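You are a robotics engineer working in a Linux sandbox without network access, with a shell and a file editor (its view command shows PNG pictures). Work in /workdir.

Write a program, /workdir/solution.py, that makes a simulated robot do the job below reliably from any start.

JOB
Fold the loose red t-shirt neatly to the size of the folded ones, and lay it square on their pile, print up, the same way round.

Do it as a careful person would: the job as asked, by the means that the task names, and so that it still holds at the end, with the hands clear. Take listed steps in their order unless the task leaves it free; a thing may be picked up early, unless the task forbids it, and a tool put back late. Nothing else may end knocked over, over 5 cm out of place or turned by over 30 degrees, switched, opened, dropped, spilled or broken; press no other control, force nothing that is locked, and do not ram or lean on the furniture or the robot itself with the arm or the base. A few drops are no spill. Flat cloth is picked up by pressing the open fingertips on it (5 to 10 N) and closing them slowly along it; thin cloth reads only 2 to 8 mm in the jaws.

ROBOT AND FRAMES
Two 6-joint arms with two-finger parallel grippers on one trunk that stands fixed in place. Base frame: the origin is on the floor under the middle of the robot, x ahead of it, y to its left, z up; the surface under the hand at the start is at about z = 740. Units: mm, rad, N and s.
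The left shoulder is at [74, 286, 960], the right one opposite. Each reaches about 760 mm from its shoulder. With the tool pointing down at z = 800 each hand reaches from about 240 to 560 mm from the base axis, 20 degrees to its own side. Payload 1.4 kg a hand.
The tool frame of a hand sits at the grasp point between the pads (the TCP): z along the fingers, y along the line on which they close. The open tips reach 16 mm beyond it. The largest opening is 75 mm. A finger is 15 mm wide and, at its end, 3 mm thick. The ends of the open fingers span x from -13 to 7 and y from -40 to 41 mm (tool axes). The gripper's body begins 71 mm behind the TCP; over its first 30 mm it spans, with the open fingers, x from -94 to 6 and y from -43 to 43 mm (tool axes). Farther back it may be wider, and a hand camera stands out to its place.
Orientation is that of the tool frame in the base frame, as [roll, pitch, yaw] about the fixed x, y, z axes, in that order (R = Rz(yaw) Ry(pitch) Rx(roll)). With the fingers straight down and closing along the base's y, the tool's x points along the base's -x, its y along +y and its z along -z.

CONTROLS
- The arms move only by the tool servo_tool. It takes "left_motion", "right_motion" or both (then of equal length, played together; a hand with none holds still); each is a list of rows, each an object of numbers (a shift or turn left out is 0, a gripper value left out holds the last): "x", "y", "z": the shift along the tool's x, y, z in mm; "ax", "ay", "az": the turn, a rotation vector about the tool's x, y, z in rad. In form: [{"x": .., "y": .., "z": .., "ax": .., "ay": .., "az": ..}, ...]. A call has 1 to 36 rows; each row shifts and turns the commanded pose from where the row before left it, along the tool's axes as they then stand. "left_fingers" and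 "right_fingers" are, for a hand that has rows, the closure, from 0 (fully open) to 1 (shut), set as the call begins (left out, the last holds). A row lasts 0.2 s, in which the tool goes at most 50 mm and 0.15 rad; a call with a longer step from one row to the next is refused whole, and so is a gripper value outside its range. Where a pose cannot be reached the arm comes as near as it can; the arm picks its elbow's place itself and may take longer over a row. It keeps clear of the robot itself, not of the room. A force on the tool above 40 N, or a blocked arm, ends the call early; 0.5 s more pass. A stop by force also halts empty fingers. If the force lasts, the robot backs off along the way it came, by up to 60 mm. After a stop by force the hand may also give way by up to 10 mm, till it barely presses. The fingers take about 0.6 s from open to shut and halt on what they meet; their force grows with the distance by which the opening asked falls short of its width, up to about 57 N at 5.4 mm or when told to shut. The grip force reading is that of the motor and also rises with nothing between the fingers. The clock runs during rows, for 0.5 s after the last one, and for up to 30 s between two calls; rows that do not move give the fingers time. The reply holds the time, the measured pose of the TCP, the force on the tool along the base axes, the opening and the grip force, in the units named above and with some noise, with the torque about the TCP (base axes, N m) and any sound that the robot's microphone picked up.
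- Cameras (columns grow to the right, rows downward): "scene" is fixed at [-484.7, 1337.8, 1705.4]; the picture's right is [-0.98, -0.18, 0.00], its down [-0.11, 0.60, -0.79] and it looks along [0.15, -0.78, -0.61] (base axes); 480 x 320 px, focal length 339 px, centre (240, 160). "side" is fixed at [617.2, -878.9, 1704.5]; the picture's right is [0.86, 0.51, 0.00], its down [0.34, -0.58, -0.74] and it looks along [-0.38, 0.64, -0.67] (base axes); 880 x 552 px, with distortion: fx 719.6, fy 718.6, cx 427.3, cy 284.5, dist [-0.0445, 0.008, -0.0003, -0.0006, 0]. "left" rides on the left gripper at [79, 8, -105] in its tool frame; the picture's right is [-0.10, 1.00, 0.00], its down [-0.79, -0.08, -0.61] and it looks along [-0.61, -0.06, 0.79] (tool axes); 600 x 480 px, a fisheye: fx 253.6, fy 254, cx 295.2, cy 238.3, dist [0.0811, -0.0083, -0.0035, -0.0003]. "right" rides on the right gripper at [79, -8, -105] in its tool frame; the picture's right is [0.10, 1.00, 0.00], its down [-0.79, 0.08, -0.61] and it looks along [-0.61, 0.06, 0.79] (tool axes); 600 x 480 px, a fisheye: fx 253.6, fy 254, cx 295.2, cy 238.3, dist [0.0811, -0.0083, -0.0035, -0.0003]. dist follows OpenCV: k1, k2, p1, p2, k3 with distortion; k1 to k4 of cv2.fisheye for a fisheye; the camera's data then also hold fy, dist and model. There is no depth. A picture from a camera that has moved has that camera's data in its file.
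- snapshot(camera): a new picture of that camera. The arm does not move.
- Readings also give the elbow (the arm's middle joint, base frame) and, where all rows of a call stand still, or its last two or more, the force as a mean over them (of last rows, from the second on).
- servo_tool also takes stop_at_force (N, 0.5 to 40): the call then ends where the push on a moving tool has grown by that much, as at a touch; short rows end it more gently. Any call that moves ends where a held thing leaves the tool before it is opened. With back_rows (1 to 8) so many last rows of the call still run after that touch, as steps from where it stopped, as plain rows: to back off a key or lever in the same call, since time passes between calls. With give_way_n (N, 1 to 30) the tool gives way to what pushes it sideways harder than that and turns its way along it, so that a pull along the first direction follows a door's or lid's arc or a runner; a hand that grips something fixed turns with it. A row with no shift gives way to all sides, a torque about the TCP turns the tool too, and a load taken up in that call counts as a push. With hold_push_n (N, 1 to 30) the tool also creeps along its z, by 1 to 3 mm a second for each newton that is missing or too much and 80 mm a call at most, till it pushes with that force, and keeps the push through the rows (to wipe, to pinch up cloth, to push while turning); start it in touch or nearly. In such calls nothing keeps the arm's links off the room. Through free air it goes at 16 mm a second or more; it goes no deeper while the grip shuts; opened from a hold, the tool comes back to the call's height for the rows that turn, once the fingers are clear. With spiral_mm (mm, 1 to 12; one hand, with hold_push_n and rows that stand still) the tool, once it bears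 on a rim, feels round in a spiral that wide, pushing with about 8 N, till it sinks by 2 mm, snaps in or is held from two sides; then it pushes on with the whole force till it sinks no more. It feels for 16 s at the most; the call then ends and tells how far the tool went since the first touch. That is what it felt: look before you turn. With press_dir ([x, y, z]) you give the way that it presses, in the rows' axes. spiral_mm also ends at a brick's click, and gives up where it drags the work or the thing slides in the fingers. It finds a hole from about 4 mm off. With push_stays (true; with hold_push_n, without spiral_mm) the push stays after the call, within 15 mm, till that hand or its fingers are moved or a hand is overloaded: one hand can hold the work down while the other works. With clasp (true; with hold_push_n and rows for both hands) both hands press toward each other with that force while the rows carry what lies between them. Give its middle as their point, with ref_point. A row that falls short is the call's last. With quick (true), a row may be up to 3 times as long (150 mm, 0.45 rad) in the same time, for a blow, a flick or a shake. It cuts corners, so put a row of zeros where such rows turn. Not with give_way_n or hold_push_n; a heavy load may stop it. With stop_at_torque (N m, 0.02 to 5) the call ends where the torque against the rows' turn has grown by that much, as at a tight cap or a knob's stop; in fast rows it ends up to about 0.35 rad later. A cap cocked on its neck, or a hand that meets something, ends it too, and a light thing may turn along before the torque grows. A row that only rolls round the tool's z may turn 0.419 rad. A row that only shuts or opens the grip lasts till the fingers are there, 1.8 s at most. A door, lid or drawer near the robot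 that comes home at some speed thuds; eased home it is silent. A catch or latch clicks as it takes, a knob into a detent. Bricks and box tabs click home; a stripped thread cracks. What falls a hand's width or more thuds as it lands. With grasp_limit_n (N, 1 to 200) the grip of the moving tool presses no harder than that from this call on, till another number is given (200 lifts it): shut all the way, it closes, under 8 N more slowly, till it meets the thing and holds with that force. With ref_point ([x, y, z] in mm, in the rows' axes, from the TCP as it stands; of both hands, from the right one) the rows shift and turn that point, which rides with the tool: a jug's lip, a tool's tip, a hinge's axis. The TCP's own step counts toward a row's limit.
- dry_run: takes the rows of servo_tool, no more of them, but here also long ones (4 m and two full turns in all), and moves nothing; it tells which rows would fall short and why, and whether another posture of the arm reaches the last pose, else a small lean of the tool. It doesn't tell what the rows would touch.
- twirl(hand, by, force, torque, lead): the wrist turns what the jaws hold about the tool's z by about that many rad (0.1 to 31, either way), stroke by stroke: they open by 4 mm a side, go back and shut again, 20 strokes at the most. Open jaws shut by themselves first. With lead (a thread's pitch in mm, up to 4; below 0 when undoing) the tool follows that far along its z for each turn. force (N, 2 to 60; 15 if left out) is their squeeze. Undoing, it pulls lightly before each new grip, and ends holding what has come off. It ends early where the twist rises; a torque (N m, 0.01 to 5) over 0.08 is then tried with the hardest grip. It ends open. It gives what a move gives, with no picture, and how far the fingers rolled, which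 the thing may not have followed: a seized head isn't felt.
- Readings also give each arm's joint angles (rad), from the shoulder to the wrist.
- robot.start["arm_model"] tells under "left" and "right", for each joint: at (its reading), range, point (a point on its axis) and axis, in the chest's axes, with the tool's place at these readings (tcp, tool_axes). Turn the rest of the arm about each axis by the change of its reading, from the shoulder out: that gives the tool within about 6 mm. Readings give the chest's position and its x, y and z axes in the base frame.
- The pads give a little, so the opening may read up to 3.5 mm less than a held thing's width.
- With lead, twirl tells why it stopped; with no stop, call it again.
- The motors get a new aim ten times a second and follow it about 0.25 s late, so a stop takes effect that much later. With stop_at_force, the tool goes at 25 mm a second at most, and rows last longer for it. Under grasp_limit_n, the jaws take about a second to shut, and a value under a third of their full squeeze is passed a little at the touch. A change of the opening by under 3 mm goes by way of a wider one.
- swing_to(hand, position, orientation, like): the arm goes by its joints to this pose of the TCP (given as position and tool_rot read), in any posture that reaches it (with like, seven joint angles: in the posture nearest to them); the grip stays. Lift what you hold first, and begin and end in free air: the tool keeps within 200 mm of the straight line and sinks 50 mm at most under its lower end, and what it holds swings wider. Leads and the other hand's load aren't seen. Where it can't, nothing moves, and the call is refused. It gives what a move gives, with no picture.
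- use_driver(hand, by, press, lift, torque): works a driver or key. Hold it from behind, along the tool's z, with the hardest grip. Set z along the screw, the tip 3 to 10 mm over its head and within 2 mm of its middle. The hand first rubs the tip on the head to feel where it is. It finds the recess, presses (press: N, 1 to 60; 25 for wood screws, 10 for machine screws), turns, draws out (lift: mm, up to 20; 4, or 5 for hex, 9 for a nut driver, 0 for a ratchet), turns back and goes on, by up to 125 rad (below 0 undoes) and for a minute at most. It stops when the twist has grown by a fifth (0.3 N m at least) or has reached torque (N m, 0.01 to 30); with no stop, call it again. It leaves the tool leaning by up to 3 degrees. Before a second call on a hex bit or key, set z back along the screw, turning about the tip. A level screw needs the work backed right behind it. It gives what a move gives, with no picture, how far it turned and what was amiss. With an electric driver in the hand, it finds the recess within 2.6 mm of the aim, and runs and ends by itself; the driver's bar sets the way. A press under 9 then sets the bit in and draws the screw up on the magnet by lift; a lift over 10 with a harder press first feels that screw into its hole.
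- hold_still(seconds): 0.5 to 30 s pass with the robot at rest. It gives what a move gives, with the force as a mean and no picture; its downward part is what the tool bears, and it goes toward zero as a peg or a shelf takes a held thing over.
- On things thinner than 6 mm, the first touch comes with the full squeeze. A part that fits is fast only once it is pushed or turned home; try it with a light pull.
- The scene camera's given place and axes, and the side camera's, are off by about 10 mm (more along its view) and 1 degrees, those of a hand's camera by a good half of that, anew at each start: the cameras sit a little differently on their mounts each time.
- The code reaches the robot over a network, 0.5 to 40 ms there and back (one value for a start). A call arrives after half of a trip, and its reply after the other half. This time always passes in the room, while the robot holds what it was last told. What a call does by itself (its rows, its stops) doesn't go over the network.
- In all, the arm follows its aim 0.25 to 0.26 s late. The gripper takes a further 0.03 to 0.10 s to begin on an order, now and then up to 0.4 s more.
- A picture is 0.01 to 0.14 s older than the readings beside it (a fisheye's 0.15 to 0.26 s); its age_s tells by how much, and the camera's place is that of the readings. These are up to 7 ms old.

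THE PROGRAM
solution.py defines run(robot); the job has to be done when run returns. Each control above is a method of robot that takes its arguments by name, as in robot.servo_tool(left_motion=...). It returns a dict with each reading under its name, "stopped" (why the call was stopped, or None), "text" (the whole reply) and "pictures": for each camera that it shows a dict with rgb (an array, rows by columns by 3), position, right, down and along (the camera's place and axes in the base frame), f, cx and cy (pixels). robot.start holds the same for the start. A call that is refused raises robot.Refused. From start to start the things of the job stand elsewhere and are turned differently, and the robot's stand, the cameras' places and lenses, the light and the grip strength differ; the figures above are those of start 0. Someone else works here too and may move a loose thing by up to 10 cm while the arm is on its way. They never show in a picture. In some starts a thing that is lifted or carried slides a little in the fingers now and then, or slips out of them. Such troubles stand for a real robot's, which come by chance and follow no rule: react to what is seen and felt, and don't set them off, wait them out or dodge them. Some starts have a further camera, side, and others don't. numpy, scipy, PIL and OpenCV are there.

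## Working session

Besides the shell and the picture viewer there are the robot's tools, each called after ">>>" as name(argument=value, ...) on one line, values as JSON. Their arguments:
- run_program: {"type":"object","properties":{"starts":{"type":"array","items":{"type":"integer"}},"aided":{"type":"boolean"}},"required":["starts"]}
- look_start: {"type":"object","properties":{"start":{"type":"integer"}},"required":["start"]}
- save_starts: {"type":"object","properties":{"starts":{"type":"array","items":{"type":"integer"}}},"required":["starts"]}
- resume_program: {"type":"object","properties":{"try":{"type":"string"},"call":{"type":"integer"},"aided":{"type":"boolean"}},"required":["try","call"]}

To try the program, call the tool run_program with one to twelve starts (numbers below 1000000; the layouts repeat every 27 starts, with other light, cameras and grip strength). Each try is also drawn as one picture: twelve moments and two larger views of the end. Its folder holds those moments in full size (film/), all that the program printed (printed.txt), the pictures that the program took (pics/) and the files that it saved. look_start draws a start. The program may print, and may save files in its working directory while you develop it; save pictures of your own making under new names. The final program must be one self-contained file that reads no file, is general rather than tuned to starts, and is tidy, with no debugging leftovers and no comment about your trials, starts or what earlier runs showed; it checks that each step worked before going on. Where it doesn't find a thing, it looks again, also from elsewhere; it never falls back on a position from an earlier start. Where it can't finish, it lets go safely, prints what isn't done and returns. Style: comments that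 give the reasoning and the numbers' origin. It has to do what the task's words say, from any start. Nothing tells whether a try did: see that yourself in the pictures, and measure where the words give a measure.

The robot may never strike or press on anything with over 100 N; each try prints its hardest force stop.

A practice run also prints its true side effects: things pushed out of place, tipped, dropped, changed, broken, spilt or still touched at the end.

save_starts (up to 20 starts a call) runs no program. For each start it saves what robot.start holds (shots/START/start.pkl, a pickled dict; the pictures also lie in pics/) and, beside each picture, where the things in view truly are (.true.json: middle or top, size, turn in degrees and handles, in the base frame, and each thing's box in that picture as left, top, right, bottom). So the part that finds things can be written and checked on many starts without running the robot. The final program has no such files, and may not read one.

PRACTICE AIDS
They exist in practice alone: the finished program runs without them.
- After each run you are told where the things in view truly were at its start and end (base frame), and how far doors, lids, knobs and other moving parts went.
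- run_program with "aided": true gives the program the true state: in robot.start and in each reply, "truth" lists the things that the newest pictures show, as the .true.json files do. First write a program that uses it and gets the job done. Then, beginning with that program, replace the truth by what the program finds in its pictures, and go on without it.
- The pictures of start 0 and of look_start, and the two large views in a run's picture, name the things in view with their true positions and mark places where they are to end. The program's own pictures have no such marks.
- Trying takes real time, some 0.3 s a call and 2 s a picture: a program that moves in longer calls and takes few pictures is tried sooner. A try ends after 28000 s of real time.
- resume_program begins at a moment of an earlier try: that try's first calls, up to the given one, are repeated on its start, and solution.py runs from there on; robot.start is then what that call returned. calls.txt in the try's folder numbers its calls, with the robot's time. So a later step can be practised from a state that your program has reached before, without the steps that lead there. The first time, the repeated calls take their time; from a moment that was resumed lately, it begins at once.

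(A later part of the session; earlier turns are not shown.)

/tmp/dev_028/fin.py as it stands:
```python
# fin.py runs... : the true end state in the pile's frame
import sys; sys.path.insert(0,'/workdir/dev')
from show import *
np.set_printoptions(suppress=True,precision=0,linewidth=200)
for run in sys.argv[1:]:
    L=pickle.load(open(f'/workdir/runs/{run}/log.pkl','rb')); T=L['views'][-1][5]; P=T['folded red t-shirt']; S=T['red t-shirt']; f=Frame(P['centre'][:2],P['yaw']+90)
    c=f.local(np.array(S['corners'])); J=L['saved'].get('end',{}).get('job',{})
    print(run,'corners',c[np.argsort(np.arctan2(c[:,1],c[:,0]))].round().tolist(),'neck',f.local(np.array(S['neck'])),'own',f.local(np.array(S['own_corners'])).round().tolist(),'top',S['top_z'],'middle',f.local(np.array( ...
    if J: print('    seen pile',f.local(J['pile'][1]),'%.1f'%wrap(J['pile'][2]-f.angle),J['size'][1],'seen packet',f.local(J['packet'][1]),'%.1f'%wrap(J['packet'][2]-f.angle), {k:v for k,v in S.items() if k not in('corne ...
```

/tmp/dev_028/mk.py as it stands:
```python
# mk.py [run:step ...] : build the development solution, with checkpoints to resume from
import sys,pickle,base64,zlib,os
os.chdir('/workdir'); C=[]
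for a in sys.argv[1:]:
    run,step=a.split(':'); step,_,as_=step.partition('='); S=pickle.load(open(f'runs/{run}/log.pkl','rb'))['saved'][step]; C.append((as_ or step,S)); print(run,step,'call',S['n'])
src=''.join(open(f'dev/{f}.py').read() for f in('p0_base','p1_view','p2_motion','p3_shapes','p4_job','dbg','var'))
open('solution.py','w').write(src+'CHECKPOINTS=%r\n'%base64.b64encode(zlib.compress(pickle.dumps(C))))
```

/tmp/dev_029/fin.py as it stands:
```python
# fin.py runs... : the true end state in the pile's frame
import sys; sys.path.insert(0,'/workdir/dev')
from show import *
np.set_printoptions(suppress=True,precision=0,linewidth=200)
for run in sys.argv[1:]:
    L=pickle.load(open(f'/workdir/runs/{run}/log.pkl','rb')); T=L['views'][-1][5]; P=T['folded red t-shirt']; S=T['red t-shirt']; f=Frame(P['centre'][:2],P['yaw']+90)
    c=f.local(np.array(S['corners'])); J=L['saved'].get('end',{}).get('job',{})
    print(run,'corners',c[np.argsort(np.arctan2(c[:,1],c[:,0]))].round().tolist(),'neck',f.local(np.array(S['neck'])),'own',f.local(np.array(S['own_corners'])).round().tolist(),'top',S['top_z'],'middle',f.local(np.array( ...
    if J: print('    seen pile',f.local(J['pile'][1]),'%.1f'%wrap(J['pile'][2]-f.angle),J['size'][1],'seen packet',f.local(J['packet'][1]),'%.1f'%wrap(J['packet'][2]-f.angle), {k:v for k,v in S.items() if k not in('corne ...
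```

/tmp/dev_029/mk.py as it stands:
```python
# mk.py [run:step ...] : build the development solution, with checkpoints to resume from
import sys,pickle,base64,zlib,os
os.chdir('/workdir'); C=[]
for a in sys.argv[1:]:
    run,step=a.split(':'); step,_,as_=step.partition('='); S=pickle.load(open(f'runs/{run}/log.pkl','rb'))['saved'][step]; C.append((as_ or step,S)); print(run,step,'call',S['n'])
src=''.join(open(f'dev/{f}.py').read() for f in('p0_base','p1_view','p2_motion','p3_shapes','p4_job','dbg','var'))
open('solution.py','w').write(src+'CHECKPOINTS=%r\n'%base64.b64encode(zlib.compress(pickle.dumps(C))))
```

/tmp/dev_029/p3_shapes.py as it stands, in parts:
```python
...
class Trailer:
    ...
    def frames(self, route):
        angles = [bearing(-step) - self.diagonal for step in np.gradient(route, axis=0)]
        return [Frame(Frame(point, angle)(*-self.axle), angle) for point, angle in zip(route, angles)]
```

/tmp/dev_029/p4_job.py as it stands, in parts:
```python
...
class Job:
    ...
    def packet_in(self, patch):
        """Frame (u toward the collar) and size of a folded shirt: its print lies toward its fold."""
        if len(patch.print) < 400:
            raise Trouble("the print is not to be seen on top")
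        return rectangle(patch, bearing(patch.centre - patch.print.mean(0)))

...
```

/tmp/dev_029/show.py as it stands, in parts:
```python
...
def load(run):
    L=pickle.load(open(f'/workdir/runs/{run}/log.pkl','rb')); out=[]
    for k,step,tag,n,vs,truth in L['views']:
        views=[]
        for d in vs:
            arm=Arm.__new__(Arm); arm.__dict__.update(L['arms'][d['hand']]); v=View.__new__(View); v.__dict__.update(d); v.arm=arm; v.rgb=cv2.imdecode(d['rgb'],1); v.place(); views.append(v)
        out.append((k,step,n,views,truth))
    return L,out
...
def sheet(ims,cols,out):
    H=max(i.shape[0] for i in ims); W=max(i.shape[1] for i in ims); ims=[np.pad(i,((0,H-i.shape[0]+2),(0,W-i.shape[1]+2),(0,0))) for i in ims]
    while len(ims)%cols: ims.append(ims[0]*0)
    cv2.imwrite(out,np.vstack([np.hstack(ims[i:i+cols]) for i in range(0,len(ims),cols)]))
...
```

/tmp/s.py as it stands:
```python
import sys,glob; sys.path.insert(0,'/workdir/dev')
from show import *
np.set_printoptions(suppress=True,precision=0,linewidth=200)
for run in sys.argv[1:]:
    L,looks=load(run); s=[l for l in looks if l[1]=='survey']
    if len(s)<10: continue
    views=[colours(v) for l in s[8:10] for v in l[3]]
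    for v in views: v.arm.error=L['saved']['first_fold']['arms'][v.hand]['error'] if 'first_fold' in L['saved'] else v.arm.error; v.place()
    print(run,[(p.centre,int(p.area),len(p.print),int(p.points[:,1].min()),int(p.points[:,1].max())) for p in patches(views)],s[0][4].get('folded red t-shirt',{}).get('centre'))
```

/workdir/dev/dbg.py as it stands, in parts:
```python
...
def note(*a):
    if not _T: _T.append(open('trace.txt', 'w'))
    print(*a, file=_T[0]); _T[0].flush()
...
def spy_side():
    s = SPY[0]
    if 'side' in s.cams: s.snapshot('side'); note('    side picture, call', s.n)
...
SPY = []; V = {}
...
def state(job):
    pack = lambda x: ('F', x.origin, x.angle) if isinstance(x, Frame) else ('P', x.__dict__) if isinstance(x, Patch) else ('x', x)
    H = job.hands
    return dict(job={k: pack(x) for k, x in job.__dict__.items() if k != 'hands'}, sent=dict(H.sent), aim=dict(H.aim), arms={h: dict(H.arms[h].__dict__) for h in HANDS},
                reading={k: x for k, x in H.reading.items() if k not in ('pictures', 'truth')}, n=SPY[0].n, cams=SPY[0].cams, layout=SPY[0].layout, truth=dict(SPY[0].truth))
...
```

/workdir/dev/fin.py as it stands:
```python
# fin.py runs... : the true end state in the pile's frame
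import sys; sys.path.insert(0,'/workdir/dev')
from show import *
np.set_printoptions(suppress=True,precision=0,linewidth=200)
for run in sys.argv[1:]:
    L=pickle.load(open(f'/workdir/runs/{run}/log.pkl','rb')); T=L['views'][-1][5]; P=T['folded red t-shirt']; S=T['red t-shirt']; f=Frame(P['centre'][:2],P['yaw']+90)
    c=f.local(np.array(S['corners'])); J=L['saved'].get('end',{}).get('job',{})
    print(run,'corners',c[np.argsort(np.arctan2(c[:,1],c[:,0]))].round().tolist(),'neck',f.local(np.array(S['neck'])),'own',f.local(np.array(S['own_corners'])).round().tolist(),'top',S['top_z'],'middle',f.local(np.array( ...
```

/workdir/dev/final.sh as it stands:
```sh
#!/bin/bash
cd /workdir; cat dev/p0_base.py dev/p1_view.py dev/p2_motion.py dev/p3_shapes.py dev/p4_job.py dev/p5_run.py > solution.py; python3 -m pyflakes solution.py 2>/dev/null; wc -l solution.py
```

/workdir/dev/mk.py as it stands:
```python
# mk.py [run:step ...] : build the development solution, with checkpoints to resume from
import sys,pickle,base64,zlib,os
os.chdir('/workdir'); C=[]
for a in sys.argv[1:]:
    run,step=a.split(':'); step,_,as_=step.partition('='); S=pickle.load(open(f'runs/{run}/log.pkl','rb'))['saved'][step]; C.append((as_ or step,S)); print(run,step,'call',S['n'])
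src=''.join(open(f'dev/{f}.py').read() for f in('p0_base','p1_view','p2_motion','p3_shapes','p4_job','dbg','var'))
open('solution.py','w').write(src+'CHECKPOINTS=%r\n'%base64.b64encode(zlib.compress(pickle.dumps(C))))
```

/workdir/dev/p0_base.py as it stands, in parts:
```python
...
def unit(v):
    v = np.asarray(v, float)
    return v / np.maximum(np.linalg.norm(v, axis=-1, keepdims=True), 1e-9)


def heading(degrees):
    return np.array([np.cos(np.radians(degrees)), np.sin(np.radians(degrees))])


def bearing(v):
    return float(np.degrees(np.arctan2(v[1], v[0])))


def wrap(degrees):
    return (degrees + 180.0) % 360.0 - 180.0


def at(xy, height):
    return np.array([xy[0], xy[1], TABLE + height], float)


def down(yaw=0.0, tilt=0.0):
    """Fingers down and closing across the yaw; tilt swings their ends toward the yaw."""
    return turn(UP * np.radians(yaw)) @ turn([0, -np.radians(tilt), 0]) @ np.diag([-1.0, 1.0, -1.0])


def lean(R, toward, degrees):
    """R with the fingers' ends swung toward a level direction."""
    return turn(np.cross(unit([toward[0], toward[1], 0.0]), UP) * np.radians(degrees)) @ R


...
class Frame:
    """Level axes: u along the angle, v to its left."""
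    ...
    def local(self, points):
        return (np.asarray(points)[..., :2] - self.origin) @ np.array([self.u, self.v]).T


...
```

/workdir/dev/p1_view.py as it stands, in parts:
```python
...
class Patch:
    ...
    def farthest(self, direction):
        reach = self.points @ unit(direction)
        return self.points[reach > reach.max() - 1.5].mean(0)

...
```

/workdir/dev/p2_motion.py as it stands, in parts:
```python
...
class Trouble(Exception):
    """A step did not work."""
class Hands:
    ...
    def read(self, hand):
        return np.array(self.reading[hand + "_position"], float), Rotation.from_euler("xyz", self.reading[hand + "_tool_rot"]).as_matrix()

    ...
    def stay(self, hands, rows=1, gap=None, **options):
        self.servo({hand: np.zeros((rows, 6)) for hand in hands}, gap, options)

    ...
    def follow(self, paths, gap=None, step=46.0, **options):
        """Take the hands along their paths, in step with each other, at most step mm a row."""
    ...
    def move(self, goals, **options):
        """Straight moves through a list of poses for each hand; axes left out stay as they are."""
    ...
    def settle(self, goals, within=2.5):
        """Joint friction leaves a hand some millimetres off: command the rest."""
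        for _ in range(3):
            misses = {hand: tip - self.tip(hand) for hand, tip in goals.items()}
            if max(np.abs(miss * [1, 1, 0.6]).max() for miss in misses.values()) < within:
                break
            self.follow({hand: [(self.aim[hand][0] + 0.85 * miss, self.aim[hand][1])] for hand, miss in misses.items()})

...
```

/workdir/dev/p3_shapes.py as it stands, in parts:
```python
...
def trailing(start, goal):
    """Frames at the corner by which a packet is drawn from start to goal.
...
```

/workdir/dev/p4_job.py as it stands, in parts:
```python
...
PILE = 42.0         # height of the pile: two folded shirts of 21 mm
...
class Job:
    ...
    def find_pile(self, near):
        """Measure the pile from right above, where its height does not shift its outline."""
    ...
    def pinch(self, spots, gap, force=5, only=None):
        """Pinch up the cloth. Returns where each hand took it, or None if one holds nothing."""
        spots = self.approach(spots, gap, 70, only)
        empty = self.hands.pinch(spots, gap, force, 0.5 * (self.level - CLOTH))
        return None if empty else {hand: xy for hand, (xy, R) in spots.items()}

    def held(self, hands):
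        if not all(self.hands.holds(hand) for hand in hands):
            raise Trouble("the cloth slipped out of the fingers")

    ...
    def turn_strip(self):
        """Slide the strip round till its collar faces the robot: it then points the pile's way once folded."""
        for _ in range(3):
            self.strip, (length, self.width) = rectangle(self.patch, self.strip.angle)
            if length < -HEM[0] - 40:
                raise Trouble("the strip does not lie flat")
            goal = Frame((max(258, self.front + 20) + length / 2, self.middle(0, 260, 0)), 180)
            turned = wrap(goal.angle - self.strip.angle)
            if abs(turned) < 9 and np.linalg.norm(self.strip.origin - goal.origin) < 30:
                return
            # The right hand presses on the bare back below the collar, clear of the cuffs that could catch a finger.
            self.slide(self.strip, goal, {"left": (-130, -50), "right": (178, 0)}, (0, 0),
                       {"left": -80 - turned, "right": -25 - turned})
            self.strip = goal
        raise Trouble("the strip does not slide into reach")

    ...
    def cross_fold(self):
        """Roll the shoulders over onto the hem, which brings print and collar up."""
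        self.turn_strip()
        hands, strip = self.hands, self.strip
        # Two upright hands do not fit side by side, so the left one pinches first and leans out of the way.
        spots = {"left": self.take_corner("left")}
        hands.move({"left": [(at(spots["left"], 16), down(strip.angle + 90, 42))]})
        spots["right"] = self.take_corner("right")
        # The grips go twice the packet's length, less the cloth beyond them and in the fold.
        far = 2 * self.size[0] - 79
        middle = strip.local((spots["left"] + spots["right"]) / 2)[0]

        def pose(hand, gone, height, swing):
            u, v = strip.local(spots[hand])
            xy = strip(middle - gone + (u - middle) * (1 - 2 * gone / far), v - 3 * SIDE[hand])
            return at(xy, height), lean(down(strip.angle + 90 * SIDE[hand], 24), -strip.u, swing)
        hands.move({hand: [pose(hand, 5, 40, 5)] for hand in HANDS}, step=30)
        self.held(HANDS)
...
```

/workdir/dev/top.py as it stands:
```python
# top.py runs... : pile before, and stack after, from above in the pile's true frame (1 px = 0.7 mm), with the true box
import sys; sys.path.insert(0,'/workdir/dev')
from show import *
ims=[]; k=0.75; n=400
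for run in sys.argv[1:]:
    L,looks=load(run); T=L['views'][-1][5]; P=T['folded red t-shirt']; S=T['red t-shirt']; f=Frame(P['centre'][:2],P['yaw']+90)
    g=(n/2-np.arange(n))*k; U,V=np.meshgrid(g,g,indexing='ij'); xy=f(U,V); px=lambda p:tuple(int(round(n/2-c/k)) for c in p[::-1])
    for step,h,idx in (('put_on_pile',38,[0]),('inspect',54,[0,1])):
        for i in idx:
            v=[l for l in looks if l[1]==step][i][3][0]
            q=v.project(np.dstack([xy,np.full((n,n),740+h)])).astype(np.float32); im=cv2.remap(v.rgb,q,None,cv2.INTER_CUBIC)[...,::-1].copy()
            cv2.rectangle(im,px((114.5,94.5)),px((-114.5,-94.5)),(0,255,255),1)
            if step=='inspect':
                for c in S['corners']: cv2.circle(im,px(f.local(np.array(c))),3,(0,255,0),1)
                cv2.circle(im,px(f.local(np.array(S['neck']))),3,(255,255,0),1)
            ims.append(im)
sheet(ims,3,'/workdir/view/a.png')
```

```bash
cd /workdir; cat > dev/tpath.py <<'E'
import sys; sys.path.insert(0,'/workdir/dev')
from show import *
def draw(start,pile,frames,zs=None):
    im=np.full((420,560,3),255,np.uint8); px=lambda p:(int((200-p[1])/1.5),int((850-p[0])/1.5))
    box=lambda f,a,b,c,d,col,t=1: cv2.polylines(im,[np.array([px(f(u,v)) for u,v in((a,c),(b,c),(b,d),(a,d))])],True,col,t,cv2.LINE_AA)
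    box(pile,-114,114,-94,94,(0,0,255),2)
    for i in range(0,61,10): box(frames[i],-25,185,-28,160,(200,120-2*i,0))
    for f in frames: cv2.circle(im,px(f.origin),1,(0,0,0))
    return im
if __name__=='__main__':
    ims=[]
    for st,pl in((((532,-35),7.5),((580,-348),-14.5)),(((510,-50),7.5),((467,-352),-11)),(((525,-60),7.5),((442,-364),16))):
        start=Frame(*st); pile=Frame(*pl); goal=Frame(pile(28-107,31-92),pile.angle-3.5); ims.append(draw(start,pile,trailing(start,goal)))
    sheet(ims,3,'/workdir/view/a.png'); im=cv2.imread('/workdir/view/a.png'); cv2.imwrite('/workdir/view/a.png',cv2.resize(im,None,fx=.75,fy=.75,interpolation=cv2.INTER_AREA))
E
python3 dev/tpath.py; python3 dev/mk.py 033_start38:put_on_pile
```

```text
033_start38 put_on_pile call 142
```

View /workdir/view/a.png

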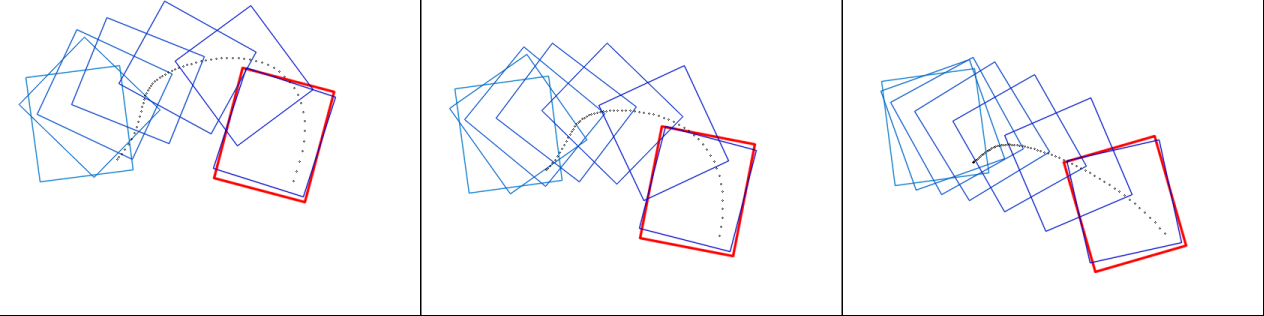

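```bash
cd /workdir; cat > dev/tlen.py <<'E'
import sys,glob,re; sys.path.insert(0,'/workdir/dev')
from show import *
np.set_printoptions(suppress=True,precision=0,linewidth=220)
def fr(T,toward):
    c=np.array(T['corners'])[:,:2]; m=c.mean(0); l=Frame(m,toward).local(c); o=np.argsort(np.arctan2(l[:,1],l[:,0])); c=c[o]
    f=Frame((c[0]+c[3])/2,bearing(c[3]-c[0])-90); n=f.local(np.array(T['neck'])); h=f.local(np.array(T['own_corners'][:2]))
    return 'far',f.local(c[1:3])[:,0],'w %3.0f %3.0f'%(np.linalg.norm(c[3]-c[0]),np.linalg.norm(c[2]-c[1])),'neck',n,'hem',h[:,0],'d %3.0f'%(h[:,0].mean()-n[0]),'top',T['top_z']
for f in sorted(glob.glob('/workdir/runs/0[3-9]*/log.pkl')):
    run=f.split('/')[-2]; L=pickle.load(open(f,'rb')); S=L['saved']
    if 'put_on_pile' not in S or (len(sys.argv)>1 and not re.search(sys.argv[1],run)): continue
    T0=S['put_on_pile']['truth']; T1=L['views'][-1][5]
    print(run[:3]+'/'+run[9:],*fr(T0['red t-shirt'],0),'|',*fr(T1['red t-shirt'],0))
E
python3 dev/tlen.py; python3 - <<'E'
import pickle
L=pickle.load(open('/workdir/runs/033_start51/log.pkl','rb')); T=L['views'][-1][5]
for k in T: print(k,T[k])
E
```

```text
030/27 far [200. 198.] w 174 169 neck [179.  19.] hem [197. 187.] d  13 top 788.0 | far [186. 204.] w 169 182 neck [190.   4.] hem [198. 190.] d   5 top 814.0
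031/29 far [203. 212.] w 189 198 neck [184.   8.] hem [212. 196.] d  20 top 784.0 | far [208. 216.] w 180 193 neck [180.  -4.] hem [213. 197.] d  25 top 824.0
031/35 far [201. 208.] w 177 181 neck [196.   8.] hem [206. 198.] d   6 top 775.0 | far [201. 207.] w 170 178 neck [191.  -6.] hem [204. 199.] d  11 top 815.0
031/45 far [191. 209.] w 187 182 neck [183.  -6.] hem [206. 183.] d  11 top 780.0 | far [204. 207.] w 186 185 neck [183.  -3.] hem [204. 193.] d  16 top 819.0
031/46 far [196. 197.] w 196 179 neck [195.  -9.] hem [193. 183.] d  -7 top 783.0 | far [190. 198.] w 182 195 neck [199. -15.] hem [195. 191.] d  -6 top 814.0
033/28 far [193. 207.] w 183 190 neck [201.   4.] hem [208. 190.] d  -2 top 784.0 | far [194. 212.] w 177 189 neck [197.  -4.] hem [210. 191.] d   3 top 818.0
033/30 far [201. 220.] w 181 185 neck [185.  -3.] hem [215. 203.] d  24 top 786.0 | far [209. 218.] w 176 179 neck [180.  -7.] hem [215. 210.] d  33 top 822.0
033/32 far [189. 188.] w 187 173 neck [188.  -7.] hem [185. 180.] d  -6 top 804.0 | far [179. 192.] w 177 191 neck [196.  -7.] hem [186. 183.] d -11 top 819.0
033/34 far [191. 213.] w 184 182 neck [181. -12.] hem [205. 203.] d  23 top 786.0 | far [204. 215.] w 179 181 neck [191.  -3.] hem [212. 208.] d  19 top 821.0
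033/38 far [195. 195.] w 188 176 neck [197.   9.] hem [194. 194.] d  -3 top 776.0 | far [185. 198.] w 179 183 neck [193.   3.] hem [195. 198.] d   3 top 816.0
033/51 far [198. 202.] w 181 173 neck [180.   5.] hem [195. 200.] d  17 top 793.0 | far [200. 203.] w 178 175 neck [186.  -2.] hem [197. 201.] d  13 top 830.0
red t-shirt {'name': 'red t-shirt', 'centre': [417.0, -347.0, 794.0], 'corners': [[308.0, -292.0, 797.0], [366.0, -460.0, 791.0], [556.0, -397.0, 784.0], [502.0, -231.0, 787.0]], 'top_z': 830.0, 'own_corners': [[518.0, -298.0, 792.0], [536.0, -335.0, 799.0], [416.0, -280.0, 807.0], [373.0, -381.0, 791.0]], 'lies_open': 0.27, 'neck': [513.0, -317.0, 797.0]}
folded red t-shirt {'name': 'folded red t-shirt', 'centre': [444.0, -360.0, 771.0], 'size': [189.0, 229.0, 21.0], 'yaw': -74.0, 'tilt': 0, 'foot_top_z': [761.0, 782.0]}
folded red t-shirt2 {'name': 'folded red t-shirt', 'centre': [453.0, -348.0, 750.0], 'size': [189.0, 229.0, 21.0], 'yaw': -76.0, 'tilt': 0, 'foot_top_z': [738.0, 762.0]}
red tape gun {'name': 'red tape gun', 'centre': [455.0, 486.0, 769.0], 'size': [307.0, 125.0, 58.0], 'yaw': 0.0, 'tilt': 0, 'foot_top_z': [740.0, 798.0], 'handles': [[362.0, 468.0, 769.0]]}
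brown carton right bottom flap {'name': 'brown carton right bottom flap', 'centre': [359.0, 665.0, 744.0], 'handles': [[332.0, 687.0, 743.0]], 'moves': 'turns', 'axis': [0.0, 1.0, -0.03], 'pivot': [395.0, 665.0, 744.0], 'now': -0.0, 'shut_open': [90.0, 0.0]}
brown carton right wall {'name': 'brown carton right wall', 'centre': [437.0, 665.0, 744.0], 'moves': 'turns', 'axis': [-1.0, 0.0, 0.0], 'pivot': [437.0, 735.0, 743.0], 'now': 2.0, 'shut_open': [90.0, 0.0]}
brown carton back bottom flap {'name': 'brown carton back bottom flap', 'centre': [355.0, 700.0, 751.0], 'handles': [[328.0, 666.0, 751.0]], 'moves': 'turns', 'axis': [0.0, -1.0, 0.0], 'pivot': [391.0, 700.0, 751.0], 'now': 0.0, 'shut_open': [90.0, 0.0]}
```

```bash
cd /workdir; python3 - <<'E'
def sub(f,a,b,n=1):
    s=open(f).read(); assert s.count(a)==n,(f,a,s.count(a)); open(f,'w').write(s.replace(a,b))
J='dev/p4_job.py'
sub(J,'max(258, self.front + 20) + length / 2','max(255, self.front + 15) + length / 2')
sub(J,'far = 2 * self.size[0] - 79','far = 2 * self.size[0] - 50')
E
cat > dev/var.py <<'E'
PEEK = False; UNTIL = 'inspect'
VARIANTS = {}
P = dict(b=0.12, c=0.36, off=4, go=(0, 25, 130, 330, 400), z=(18, 63, 75, 75, 30), cuts=(260, 180, 110, 50))
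def trailing(start, goal):
    diagonal = 43.0
    axle = 160 * heading(diagonal)
    a, d = start(*axle), goal(*axle)
    b = a - P['b'] * np.linalg.norm(d - a) * heading(start.angle + diagonal)
    c = d + P['c'] * np.linalg.norm(d - a) * heading(goal.angle + diagonal)
    t = np.linspace(0, 1, 61)[:, None]**1.5
    points = (1 - t)**3 * a + 3 * t * (1 - t)**2 * b + 3 * t**2 * (1 - t) * c + t**3 * d
    behind = (1 - t)**2 * (a - b) + 2 * t * (1 - t) * (b - c) + t**2 * (c - d)
    return [Frame(Frame(p, bearing(q) - diagonal)(*-axle), bearing(q) - diagonal) for p, q in zip(points, behind)]
def put_on_pile(self):
    hands = self.hands
    self.find_pile(self.pile.origin)
    packet, _ = packet_in(self.patch)
    inward = unit(packet.u + packet.v)
    spot = self.patch.farthest(-inward) + 11 * inward
    grip = self.pinch({"right": (spot, lean(down(bearing(inward) - 90), inward, 16))}, 46)
    if not grip:
        raise Trouble("the packet was not caught")
    self.start = Frame(grip["right"] + 16 * inward, packet.angle)
    self.carry()
def carry(self):
    hands = self.hands; start = self.start; saved['carry'] = state(self); note('  -- carry after call', SPY[0].n)
    goal = Frame(self.pile(28 - self.size[0] / 2, 31 - self.width / 2), self.pile.angle + P['off'])
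    frames = trailing(start, goal)
    steps = [np.linalg.norm(b.origin - a.origin) for a, b in zip(frames, frames[1:])]
    to_go = sum(steps) - np.r_[0, np.cumsum(steps)]
    heights = PILE + np.interp(to_go, P['go'], P['z'])
    path = [(at(frame.origin, z), lean(down(frame.angle - 45), frame.u + frame.v, 35)) for frame, z in zip(frames, heights)]
    hands.move({"right": path[:1]}, step=20)
    self.held(["right"]); i0 = 1
    for cut in P['cuts'] + (-1,):
        i1 = int((to_go > cut).sum()); hands.follow({"right": path[i0:i1]}, step=18); i0 = i1
        spy_side(); T = SPY[0].truth; note('    at', cut, round(frames[i1-1].angle), T['red t-shirt']['corners'], T['folded red t-shirt']['centre'], T['folded red t-shirt']['yaw'])
    self.held(["right"])
    hands.settle({"right": path[-1][0]}, within=3)
    hands.stay(["right"], gap=36)
    hands.move({"right": [(hands.aim["right"][0] + np.r_[-25 * unit(self.pile.u + self.pile.v), 30], None)]})
Job.put_on_pile = put_on_pile; Job.carry = carry
E
python3 dev/mk.py 033_start38:put_on_pile
```

```text
033_start38 put_on_pile call 142
```

>>> resume_program(try="033_start38", call=142, aided=true)

```text
start 38: the program ran to its end; ended at 221 s after 33 calls; force stops 0; side effects: none; picture: runs/034_start38/film.png
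truly, at the start (base frame, mm): red t-shirt middle [535.0, 58.0, 744.0], its own corners (two of the hem, then the upper outer ends) [[394.0, 291.0, 756.0], [483.0, -28.0, 749.0], [568.0, -207.0, 743.0], [611.0, 82.0, 749.0]], the middle of its top edge [723.0, 11.0, 742.0], 82% lying open; red tape gun middle [455.0, 486.0, 769.0], turned 0.0 degrees
truly, at the end (base frame, mm): red t-shirt middle [582.0, -354.0, 793.0], its own corners (two of the hem, then the upper outer ends) [[690.0, -359.0, 793.0], [669.0, -411.0, 798.0], [630.0, -315.0, 800.0], [600.0, -401.0, 791.0]], the middle of its top edge [679.0, -389.0, 799.0], 27% lying open; folded red t-shirt middle [584.0, -349.0, 771.0], turned -104.0 degrees; folded red t-shirt middle [593.0, -349.0, 750.0], turned -107.0 degrees; red tape gun middle [455.0, 486.0, 769.0], turned 0.0 degrees
truly, parts that move: brown carton right bottom flap turns from 90 (shut) to 0 (open) degrees: -0 at the start, -0 to -0 on the way, -0 at the end; brown carton right wall turns from 90 (shut) to 0 (open) degrees: 2 at the start, 2 to 2 on the way, 2 at the end; brown carton back bottom flap turns from 90 (shut) to 0 (open) degrees: 0 at the start, 0 to 0 on the way, 0 at the end
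the shirt measures 229 x 201 mm on a pile of 223 x 190 mm, is turned by -5 degrees and reaches 20 mm beyond the pile
```

```bash
cd /workdir; grep -E " at |carry|@" runs/034_start38/trace.txt | cut -c1-200; python3 dev/fin.py 034_start38; cat > dev/sidesq.py <<'E'
import sys,glob,json; sys.path.insert(0,'/workdir/dev')
from show import *
ims=[]; px=250
for run in sys.argv[1:]:
    L=pickle.load(open(f'/workdir/runs/{run}/log.pkl','rb')); P=np.array(L['views'][-1][5]['folded red t-shirt']['centre'])+[20,90,20]
    fs=[f for f in sorted(glob.glob(f'/workdir/runs/{run}/pics/*_side.png')) if '/000_' not in f][-7:-2]
    for f in fs:
        c=json.load(open(f[:-4]+'.json')); d=P-c['position']; z=d@c['along']; u,v=c['cx']+c['f']*(d@c['right'])/z,c['cy']+c['f']*(d@c['down'])/z; r=c['f']*240/z
        ims.append(cv2.warpAffine(cv2.imread(f),np.array([[1,0,r-u],[0,1,r-v]])*px/2/r,(px,px),flags=cv2.INTER_CUBIC))
sheet(ims,5,'/workdir/view/a.png')
E
python3 dev/sidesq.py 034_start38
```

```text
    packet_in@find_pile  [ 580. -347.] -15.7 [215.  181.6]
    packet_in@put_on_pile  [609.  39.] 7.5 [223.9 204.8]
    drift@approach [521.2 -63.1] [-0.7 14.5]
  -- carry after call 154
155 t=197.0 r= 153 put_on_pile.carry | r n3 [518 -43  56] off[-12  -7 -16] F[ 3  1 -1] g6.2 
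156 t=201.9 r= 221 put_on_pile.carry | r n21 [ 675 -299  101] off[-14  -3 -16] F[-2  0 -1] g5.7 
    at 260 55 [[561.0, -211.0, 765.0], [665.0, -311.0, 849.0], [819.0, -250.0, 746.0], [717.0, -103.0, 753.0]] [584.0, -349.0, 771.0] -104.0
158 t=203.5 r= 248 put_on_pile.carry | r n5 [ 648 -375   99] off[-10  -4 -18] F[ 4 -1  0] g5.7 
    at 180 42 [[574.0, -236.0, 792.0], [632.0, -383.0, 839.0], [798.0, -361.0, 765.0], [750.0, -183.0, 752.0]] [584.0, -349.0, 771.0] -104.0
160 t=205.1 r= 275 put_on_pile.carry | r n4 [ 587 -411   99] off[-10  -4 -16] F[ 3 -1  0] g5.7 
    at 110 24 [[559.0, -252.0, 806.0], [571.0, -414.0, 843.0], [743.0, -427.0, 760.0], [742.0, -247.0, 753.0]] [584.0, -349.0, 771.0] -104.0
162 t=206.4 r= 299 put_on_pile.carry | r n4 [ 533 -412   94] off[-10  -4 -15] F[ 2 -2  0] g5.6 
    at 50 7 [[525.0, -419.0, 845.0], [690.0, -464.0, 787.0], [728.0, -284.0, 778.0], [533.0, -252.0, 786.0]] [584.0, -349.0, 771.0] -104.0
164 t=208.1 r= 332 put_on_pile.carry | r n5 [ 483 -394   55] off[-4 -6 -5] F[ 2 -2  1] g5.6 
    at -1 -12 [[472.0, -399.0, 806.0], [638.0, -480.0, 794.0], [712.0, -307.0, 784.0], [528.0, -240.0, 804.0]] [584.0, -349.0, 771.0] -104.0
166 t=208.9 r= 347 put_on_pile.carry.settle | r n1 [ 483 -392   57] off[ -6 -10  -8] F[ 1 -1  2] g5.6 
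167 t=209.6 r= 358 put_on_pile.carry.settle | r n1 [ 485 -389   58] off[ -8 -10  -9] F[ 1  0 -1] g5.6 
168 t=210.6 r= 370 put_on_pile.carry.stay.stay | r n1 [ 484 -388   58] off[ -8 -10  -9] F[ 1 -1 -1] g35.6 
169 t=211.3 r= 381 put_on_pile.carry | r n1 [ 462 -398   84] off[ -8  -7 -13] F[ 1 -1  0] g35.6 
    packet_in@inspect  [ 584. -356.] -21.0 [228.5 200.6]
034_start38 corners [[-102.0, -81.0], [83.0, -114.0], [114.0, 72.0], [-82.0, 92.0]] neck [102. -16.] own [[105.0, 16.0], [97.0, -40.0], [36.0, 44.0], [28.0, -47.0]] top 817.0 middle [-1. -5.]
```

View /workdir/view/a.png

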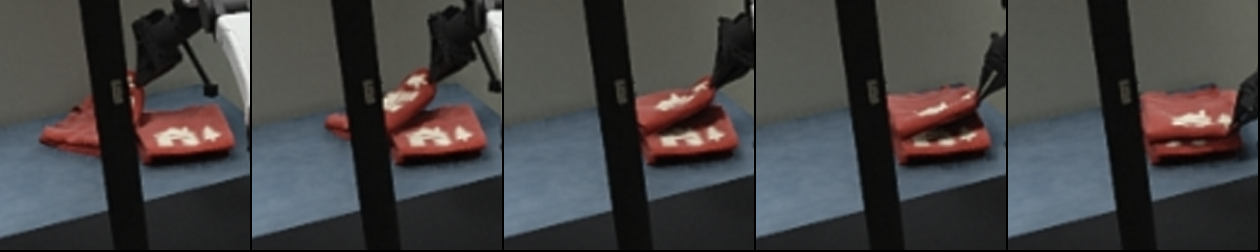

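```bash
cd /workdir; tail -22 runs/034_start38/calls.txt | cut -c1-250 | head -8; for r in 029_start77 030_start27 031_start29 033_start28; do echo "## $r"; awk '/^def trailing/,/^# ---/' runs/$r/solution.py | grep -vE '^\s*#|"""|^$' | head -14; awk '/def put_on_pile/,/def inspect/' runs/$r/solution.py | grep -E "start =|goal =|heights|held =|path =" ; done; ls runs | grep -E '^02[5-9]'
```

```text
154 195.8 s servo_tool
155 197.0 s servo_tool
156 201.9 s servo_tool
157 201.9 s snapshot
158 203.5 s servo_tool
159 203.5 s snapshot
160 205.1 s servo_tool
161 205.1 s snapshot
## 029_start77
            heights = PILE + np.interp(to_go, (0, 25, 130, 330, 400), (18, 63, 63, V.get("cross", 52), 30))
            return [(at(xy, z), lean(down(frame.angle - 45), frame.u + frame.v, 35)) for xy, z, frame in zip(track, heights, frames)], frames, to_go
    def __init__(s, r): s.r = r; s.start = r.start; s.Refused = r.Refused; s.n = 0; s.step = ''; s.truth = {}; s.t0 = time.time(); s.job = None; s.k = 0; s.views = []; s.keep(r.start)
## 030_start27
def trailing(start, goal):
    The packet follows like a trailer whose axle lies two thirds along its diagonal,
    diagonal = 43.0
    axle = 160 * heading(diagonal)
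    a, d = start(*axle), goal(*axle)
    b = a - 0.12 * np.linalg.norm(d - a) * heading(start.angle + diagonal)
    c = d + 0.48 * np.linalg.norm(d - a) * heading(goal.angle + diagonal)
    t = np.linspace(0, 1, 61)[:, None]**1.5
    points = (1 - t)**3 * a + 3 * t * (1 - t)**2 * b + 3 * t**2 * (1 - t) * c + t**3 * d
    behind = (1 - t)**2 * (a - b) + 2 * t * (1 - t) * (b - c) + t**2 * (c - d)
    return [Frame(Frame(p, bearing(q) - diagonal)(*-axle), bearing(q) - diagonal) for p, q in zip(points, behind)]
        start = Frame(grip["right"] + 16 * inward, packet.angle)
        goal = Frame(self.pile(*([30, 17] - self.size / 2)), self.pile.angle - 3.5)
        heights = PILE + np.interp(to_go, (0, 25, 130, 330, 400), (18, 63, 63, 52, 30))
        path = [(at(frame.origin, z), lean(down(frame.angle - 45), frame.u + frame.v, 35)) for frame, z in zip(frames, heights)]
## 031_start29
def trailing(start, goal):
    The packet follows like a trailer whose axle lies two thirds along its diagonal,
    diagonal = 43.0
    axle = 160 * heading(diagonal)
    a, d = start(*axle), goal(*axle)
    b = a - 0.12 * np.linalg.norm(d - a) * heading(start.angle + diagonal)
    c = d + 0.48 * np.linalg.norm(d - a) * heading(goal.angle + diagonal)
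    t = np.linspace(0, 1, 61)[:, None]**1.5
    points = (1 - t)**3 * a + 3 * t * (1 - t)**2 * b + 3 * t**2 * (1 - t) * c + t**3 * d
    behind = (1 - t)**2 * (a - b) + 2 * t * (1 - t) * (b - c) + t**2 * (c - d)
    return [Frame(Frame(p, bearing(q) - diagonal)(*-axle), bearing(q) - diagonal) for p, q in zip(points, behind)]
        start = Frame(grip["right"] + 16 * inward, packet.angle)
        goal = Frame(self.pile(*([28, 18] - self.size / 2)), self.pile.angle - 3.5)
        heights = PILE + np.interp(to_go, (0, 25, 130, 330, 400), (18, 63, 63, 52, 30))
        path = [(at(frame.origin, z), lean(down(frame.angle - 45), frame.u + frame.v, 35)) for frame, z in zip(frames, heights)]
## 033_start28
def trailing(start, goal):
    The packet follows like a trailer whose axle lies two thirds along its diagonal,
    diagonal = 43.0
    axle = 160 * heading(diagonal)
    a, d = start(*axle), goal(*axle)
    b = a - 0.12 * np.linalg.norm(d - a) * heading(start.angle + diagonal)
    c = d + 0.48 * np.linalg.norm(d - a) * heading(goal.angle + diagonal)
    t = np.linspace(0, 1, 61)[:, None]**1.5
    points = (1 - t)**3 * a + 3 * t * (1 - t)**2 * b + 3 * t**2 * (1 - t) * c + t**3 * d
    behind = (1 - t)**2 * (a - b) + 2 * t * (1 - t) * (b - c) + t**2 * (c - d)
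    return [Frame(Frame(p, bearing(q) - diagonal)(*-axle), bearing(q) - diagonal) for p, q in zip(points, behind)]
        start = Frame(grip["right"] + 16 * inward, packet.angle)
        goal = Frame(self.pile(28 - self.size[0] / 2, 31 - self.width / 2), self.pile.angle - 3.5)
        heights = PILE + np.interp(to_go, (0, 25, 130, 330, 400), (18, 63, 63, 52, 30))
        path = [(at(frame.origin, z), lean(down(frame.angle - 45), frame.u + frame.v, 35)) for frame, z in zip(frames, heights)]
025_start20
025_start21
025_start9
026_start9
027_start9
028_start16
028_start20
028_start23
029_start43
029_start47
029_start77
```

```bash
cd /workdir; cat > dev/ttrail.py <<'E'
import sys,glob,re; sys.path.insert(0,'/workdir/dev')
from show import *
from scipy.optimize import least_squares
np.set_printoptions(suppress=True,precision=1,linewidth=220)
def fr(T,toward):
    c=np.array(T['corners'])[:,:2]; m=c.mean(0); l=Frame(m,toward).local(c); o=np.argsort(np.arctan2(l[:,1],l[:,0])); c=c[o]
    a=bearing((c[1]-c[0])+(c[2]-c[3])); b=bearing((c[3]-c[0])+(c[2]-c[1]))-90
    return Frame(m,a+wrap(b-a)/2)
def trail(start,goal,b_=0.12,c_=0.48,diagonal=43.,L=160):
    axle=L*heading(diagonal); a,d=start(*axle),goal(*axle); D=np.linalg.norm(d-a)
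    b=a-b_*D*heading(start.angle+diagonal); c=d+c_*D*heading(goal.angle+diagonal); t=np.linspace(0,1,61)[:,None]**1.5
    points=(1-t)**3*a+3*t*(1-t)**2*b+3*t**2*(1-t)*c+t**3*d; behind=(1-t)**2*(a-b)+2*t*(1-t)*(b-c)+t**2*(c-d)
    return np.array([Frame(p,bearing(q)-diagonal)(*-axle) for p,q in zip(points,behind)])
PAR={'030':dict(g=lambda s,w:np.array([30,17])-s/2),'031':dict(g=lambda s,w:np.array([28,18])-s/2),'033':dict(g=lambda s,w:(28-s[0]/2,31-w/2)),'034':dict(g=lambda s,w:(28-s[0]/2,31-w/2),off=4,c=.36,z=(18,63,75,75,30))}
def cases():
    out=[]
    for f in sorted(glob.glob('/workdir/runs/0[3-9]*/log.pkl')):
        run=f.split('/')[-2]; L=pickle.load(open(f,'rb')); S=L['saved']
        if 'inspect' not in S or 'put_on_pile' not in S: continue
        t=open(f[:-7]+'trace.txt').read().split('== put_on_pile')[1].split('== inspect')[0]
        num=lambda key:[float(x) for x in re.findall(r'-?\d+\.?\d*',[l for l in t.split('\n') if key in l][-1].split(key)[1])]
        J=S['inspect']['job']; T0=S['put_on_pile']['truth']; T1=L['views'][-1][5]; P=T0['folded red t-shirt']; pf=Frame(P['centre'][:2],P['yaw']+90)
        if 'PATH' in t: path=np.array(eval(t.split('PATH')[-1].split('\n')[0])); xy=path[:,:2]; z=path[:,2]
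        else:
            p=PAR[run[:3]]; pk=num('packet_in@put_on_pile'); dr=num('drift@approach'); inward=heading(pk[2]+45); pile=Frame(*J['pile'][1:])
            start=Frame(np.array(dr[:2])+dr[2:]+16*inward,pk[2]); goal=Frame(pile(*p['g'](J['size'][1],J['width'][1])),pile.angle+p.get('off',-3.5))
            xy=trail(start,goal,c_=p.get('c',.48)); st=np.linalg.norm(np.diff(xy,axis=0),axis=1); go=st.sum()-np.r_[0,np.cumsum(st)]
            z=42+np.interp(go,(0,25,130,330,400),p.get('z',(18,63,63,52,30)))
        out.append(dict(run=run,xy=xy,z=z,a=fr(T0['red t-shirt'],0),b=fr(T1['red t-shirt'],pf.angle),pile=pf,moved=np.linalg.norm(np.array(T1['folded red t-shirt']['centre'])-P['centre'])))
    return out
def simulate(xy,z,a,pile,p):
    diag,L0,k,lag,w=p; th=a.angle+diag; ths=[]
    # the grip as the cloth feels it trails the command by lag
    g=xy[0].copy()
    for i in range(1,len(xy)):
        for s in np.linspace(0,1,4)[1:]:
            q=xy[i-1]+(xy[i]-xy[i-1])*s; d=q-g; n=np.linalg.norm(d)
            if n<=lag: continue
            step=d*(n-lag)/n; r=np.arange(0,260,10.); on=(np.abs(pile.local(g+r[:,None]*heading(th)))<[110,90]).all(1)
            L=L0+k*(z[i]-42*on[-8:].mean()-70)
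            if on.any() and not on[-1]: L+=w*min(0,max(r[on].max(),100)-L)
            th-=np.degrees(step@heading(th+90)/L); g=g+step
        ths.append(th-diag)
    return np.array(ths)
if __name__=='__main__':
    C=[c for c in cases() if c['moved']<5]
    for name,free in(('L,diag',[0,1]),('+k',[0,1,2]),('+lag',[0,1,3]),('+rim',[0,1,4]),('all',[0,1,2,3,4])):
        p0=np.array([43,160,0.,0.01,0.]); sc=np.array([10,60,1,20,1.])
        def res(x,reg=True):
            p=p0.copy(); p[free]+=x*sc[free]; p[3]=abs(p[3]); r=[wrap(simulate(c['xy'],c['z'],c['a'],c['pile'],p)[-1]-c['b'].angle) for c in C]; return np.r_[r,x*1.0] if reg else (p,np.array(r))
        x=least_squares(res,np.full(len(free),.1),diff_step=.05).x; p,r=res(x,False); print(name,np.round(p,2).tolist(),r,'rms %.1f'%np.sqrt((r**2).mean()))
    print([c['run'][:3]+c['run'][9:] for c in C]); print(np.array([wrap(c['b'].angle-c['pile'].angle) for c in C]))
E
python3 dev/ttrail.py
```

```text
Traceback (most recent call last):
  File "/workdir/dev/ttrail.py", line 46, in <module>
    C=[c for c in cases() if c['moved']<5]
                  ~~~~~^^
  File "/workdir/dev/ttrail.py", line 26, in cases
    start=Frame(np.array(dr[:2])+dr[2:]+16*inward,pk[2]); goal=Frame(pile(*p['g'](J['size'][1],J['width'][1])),pile.angle+p.get('off',-3.5))
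                                                                                               ~^^^^^^^^^
KeyError: 'width'
```

```bash
cd /workdir; sed -i "s/J\['width'\]\[1\]/J.get('width',[0,0])[1]/" dev/ttrail.py; python3 dev/ttrail.py
```

```text
L,diag [34.17, 111.97, 0.0, 0.01, 0.0] [ 5.2 -1.1 -1.2 -0.9  1.   1.9 -1.6  0.3 -6.3  0.3  2.3] rms 2.7
+k [35.5, 163.43, -1.63, 0.01, 0.0] [ 4.7 -1.  -0.9 -0.5  1.7  2.4 -1.1  0.1 -5.7 -0.2  0.7] rms 2.5
+lag [34.19, 111.45, 0.0, 0.69, 0.0] [ 5.2 -1.1 -1.2 -0.9  1.   1.9 -1.6  0.3 -6.3  0.3  2.3] rms 2.7
+rim [34.18, 111.88, 0.0, 0.01, -0.06] [ 5.2 -1.1 -1.2 -0.9  1.   1.9 -1.6  0.3 -6.3  0.3  2.3] rms 2.7
all [37.28, 199.91, -2.61, 3.64, -0.49] [ 3.6 -1.4 -0.9  0.4  2.9  3.3 -0.2 -0.5 -5.2 -1.2 -1. ] rms 2.4
['03027', '03129', '03135', '03145', '03146', '03328', '03330', '03332', '03334', '03351', '03438']
[-2.1  1.4  1.1 -4.9 -8.1 -7.9 -5.7  0.7  2.9  2.2 -8.1]
```

```bash
cd /workdir; cat > dev/tplate.py <<'E'
import sys; sys.path.insert(0,'/workdir/dev')
from ttrail import *
GU,GV=np.meshgrid(np.linspace(-15,175,11),np.linspace(-15,145,9)); G=np.c_[GU.ravel(),GV.ravel()]; RR=np.linalg.norm(G,axis=1)
DD=np.linalg.norm(G[:,None]-G,axis=-1)
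sig=lambda x:1/(1+np.exp(-np.clip(x,-30,30)))
def sim(xy,z,a,pile,p):
    slope,mu,gu,gv,lag,span=p; th=a.angle; ths=[th]; g=xy[0].copy(); m=np.exp(gu*(G[:,0]-80)/100+gv*(G[:,1]-65)/100); K=np.exp(-DD/15)
    for i in range(1,len(xy)):
        d=xy[i]-g; n=np.linalg.norm(d)
        if n>lag:
            step=d*(n-lag)/n; f=Frame(g,th); P=f(*G.T); l=np.abs(pile.local(P))-[110,90]; out=np.linalg.norm(np.maximum(l,0),axis=1)+np.minimum(l.max(1),0)
            on=sig(-out/5); zz=z[i]-30-slope*RR
            cp=on*sig((42-zz)/8); ct=(1-on)*sig(-zz/8)*sig((out-span)/10); c=cp+ct+1e-6
            # what hangs free goes to the nearest support, or to the grip
            W=K*c; gripw=np.exp(-RR/15); load=(m/(W.sum(1)+gripw))@W
            w=load*(cp*mu+ct)/c; r=P-g; perp=np.c_[-r[:,1],r[:,0]]; om=0
            for _ in range(12):
                k=w/(np.linalg.norm(step+om*perp,axis=1)+1e-3); om=-(k*(perp@step)).sum()/(k*RR**2).sum()
            th+=np.degrees(om); g=g+step
        ths.append(th)
    return np.array(ths)
MID={'034_start38':((260,34),(180,15),(110,.5),(50,-9.8))}
def resid(C,p):
    r=[]; m=[]
    for c in C:
        t=sim(c['xy'],c['z'],c['a'],c['pile'],p); r.append(wrap(t[-1]-c['b'].angle))
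        st=np.linalg.norm(np.diff(c['xy'],axis=0),axis=1); go=st.sum()-np.r_[0,np.cumsum(st)]
        for cut,h in MID.get(c['run'],()): m.append(t[(go>cut).sum()-1]-h)
    return np.array(r),np.array(m)
if __name__=='__main__':
    C=[c for c in cases() if c['moved']<5]
    for p0 in([.5,2,0,0,8,40],[.35,4,.3,0,15,60]):
        p0=np.array(p0,float); sc=np.array([.2,1.5,.3,.3,10,30])
        f=lambda x:(lambda r,m:np.r_[r,m*.4,x])(*resid(C,np.abs(p0+x*sc)*[1,1,0,0,1,1]+(p0+x*sc)*[0,0,1,1,0,0]))
        x=least_squares(f,np.full(6,.1),diff_step=.1,max_nfev=15).x; p=p0+x*sc; r,m=resid(C,p); print(np.round(p,2).tolist(),r,m,'rms %.1f'%np.sqrt((r**2).mean()))
E
time python3 dev/tplate.py
```

```text
[0.31, 3.07, 0.48, -0.02, 0.02, 43.25] [ 4.4 -1.4 -1.8 -4.  -1.6  0.5 -3.5  0.5 -6.8  1.2  2.7] [25.5 24.5 15.6  8.4] rms 3.2
[0.3, 4.06, 0.68, 0.13, 0.04, 60.28] [ 4.5 -1.3 -1.7 -4.2 -1.8  0.4 -3.7  0.8 -6.7  1.5  2.8] [25.1 23.1 14.4  7.9] rms 3.2
real	0m29.167s
user	0m28.686s
sys	0m0.192s
```

```bash
cd /workdir; sed -i "s/^P = dict.*/P = dict(b=0.12, c=0.36, off=14, go=(0, 25, 130, 330, 400), z=(18, 63, 70, 70, 30), cuts=(330, 180, 110, 50))/; s/^    hands.move({\"right\": path\[:1\]}, step=20)/    note('PATH', [(p - [0, 0, TABLE]).round(1).tolist() for p, _ in path]); hands.move({\"right\": path[:1]}, step=20)/" dev/var.py; python3 dev/mk.py 033_start38:put_on_pile
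```

```text
033_start38 put_on_pile call 142
```

>>> resume_program(try="033_start38", call=142, aided=true)

```text
start 38: the program ran to its end; ended at 224 s after 35 calls; force stops 0; side effects: none; picture: runs/035_start38/film.png
truly, at the start (base frame, mm): red t-shirt middle [535.0, 58.0, 744.0], its own corners (two of the hem, then the upper outer ends) [[394.0, 291.0, 756.0], [483.0, -28.0, 749.0], [568.0, -207.0, 743.0], [611.0, 82.0, 749.0]], the middle of its top edge [723.0, 11.0, 742.0], 82% lying open; red tape gun middle [455.0, 486.0, 769.0], turned 0.0 degrees
truly, at the end (base frame, mm): red t-shirt middle [566.0, -311.0, 790.0], its own corners (two of the hem, then the upper outer ends) [[669.0, -270.0, 787.0], [672.0, -325.0, 795.0], [594.0, -255.0, 797.0], [603.0, -343.0, 792.0]], the middle of its top edge [669.0, -303.0, 797.0], 25% lying open; folded red t-shirt middle [584.0, -349.0, 771.0], turned -104.0 degrees; folded red t-shirt middle [593.0, -349.0, 750.0], turned -107.0 degrees; red tape gun middle [455.0, 486.0, 769.0], turned 0.0 degrees
FAILED inspect Trouble('the shirt measures 224 x 216 mm on a pile of 223 x 189 mm, is turned by 9 degrees and reaches 36 mm beyond the pile')
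the shirt measures 224 x 216 mm on a pile of 223 x 189 mm, is turned by 9 degrees and reaches 36 mm beyond the pile
```

```bash
cd /workdir; grep -E " at |follow|put_on_pile.carry " runs/035_start38/trace.txt | cut -c1-200; python3 dev/fin.py 035_start38; python3 dev/top.py 035_start38
```

```text
154 t=196.3 r= 113 put_on_pile.carry | r n3 [521 -41  58] off[ -9  -5 -14] F[ 1  1 -1] g5.6 
155 t=199.8 r= 151 put_on_pile.carry | r n14 [ 650 -180   93] off[-10  -3 -17] F[ 3  0 -1] g5.3 
    at 330 56 [[518.0, -122.0, 747.0], [649.0, -189.0, 840.0], [780.0, -76.0, 746.0], [640.0, 31.0, 753.0]] [584.0, -349.0, 771.0] -104.0
157 t=202.2 r= 176 put_on_pile.carry | r n9 [ 630 -325   98] off[-10   0 -14] F[-4  1  0] g5.3 
    at 180 44 [[519.0, -223.0, 759.0], [621.0, -331.0, 843.0], [782.0, -252.0, 745.0], [677.0, -109.0, 753.0]] [584.0, -349.0, 771.0] -104.0
159 t=204.2 r= 197 put_on_pile.carry | r n4 [ 596 -370  103] off[-7  0 -9] F[-1  1  0] g5.0 
    at 110 33 [[511.0, -236.0, 781.0], [587.0, -375.0, 848.0], [753.0, -316.0, 769.0], [676.0, -156.0, 752.0]] [584.0, -349.0, 771.0] -104.0
161 t=205.5 r= 217 put_on_pile.carry | r n4 [ 532 -396   93] off[ -5  -2 -13] F[1 0 0] g4.9 
    at 50 15 [[482.0, -240.0, 790.0], [532.0, -404.0, 840.0], [706.0, -382.0, 793.0], [670.0, -211.0, 749.0]] [584.0, -349.0, 771.0] -104.0
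163 t=207.2 r= 242 put_on_pile.carry | r n5 [ 484 -394   54] off[-3 -3 -6] F[ 2 -2  1] g4.8 
    at -1 0 [[469.0, -229.0, 795.0], [482.0, -401.0, 800.0], [668.0, -403.0, 794.0], [661.0, -227.0, 750.0]] [584.0, -349.0, 771.0] -104.0
167 t=209.8 r= 267 put_on_pile.carry | r n1 [ 463 -406   84] off[ -5  -4 -11] F[ 2 -2  0] g35.8 
035_start38 corners [[-89.0, -82.0], [94.0, -32.0], [44.0, 137.0], [-140.0, 90.0]] neck [71. 65.] own [[63.0, 97.0], [80.0, 45.0], [-13.0, 94.0], [17.0, 10.0]] top 810.0 middle [-27.  33.]
```

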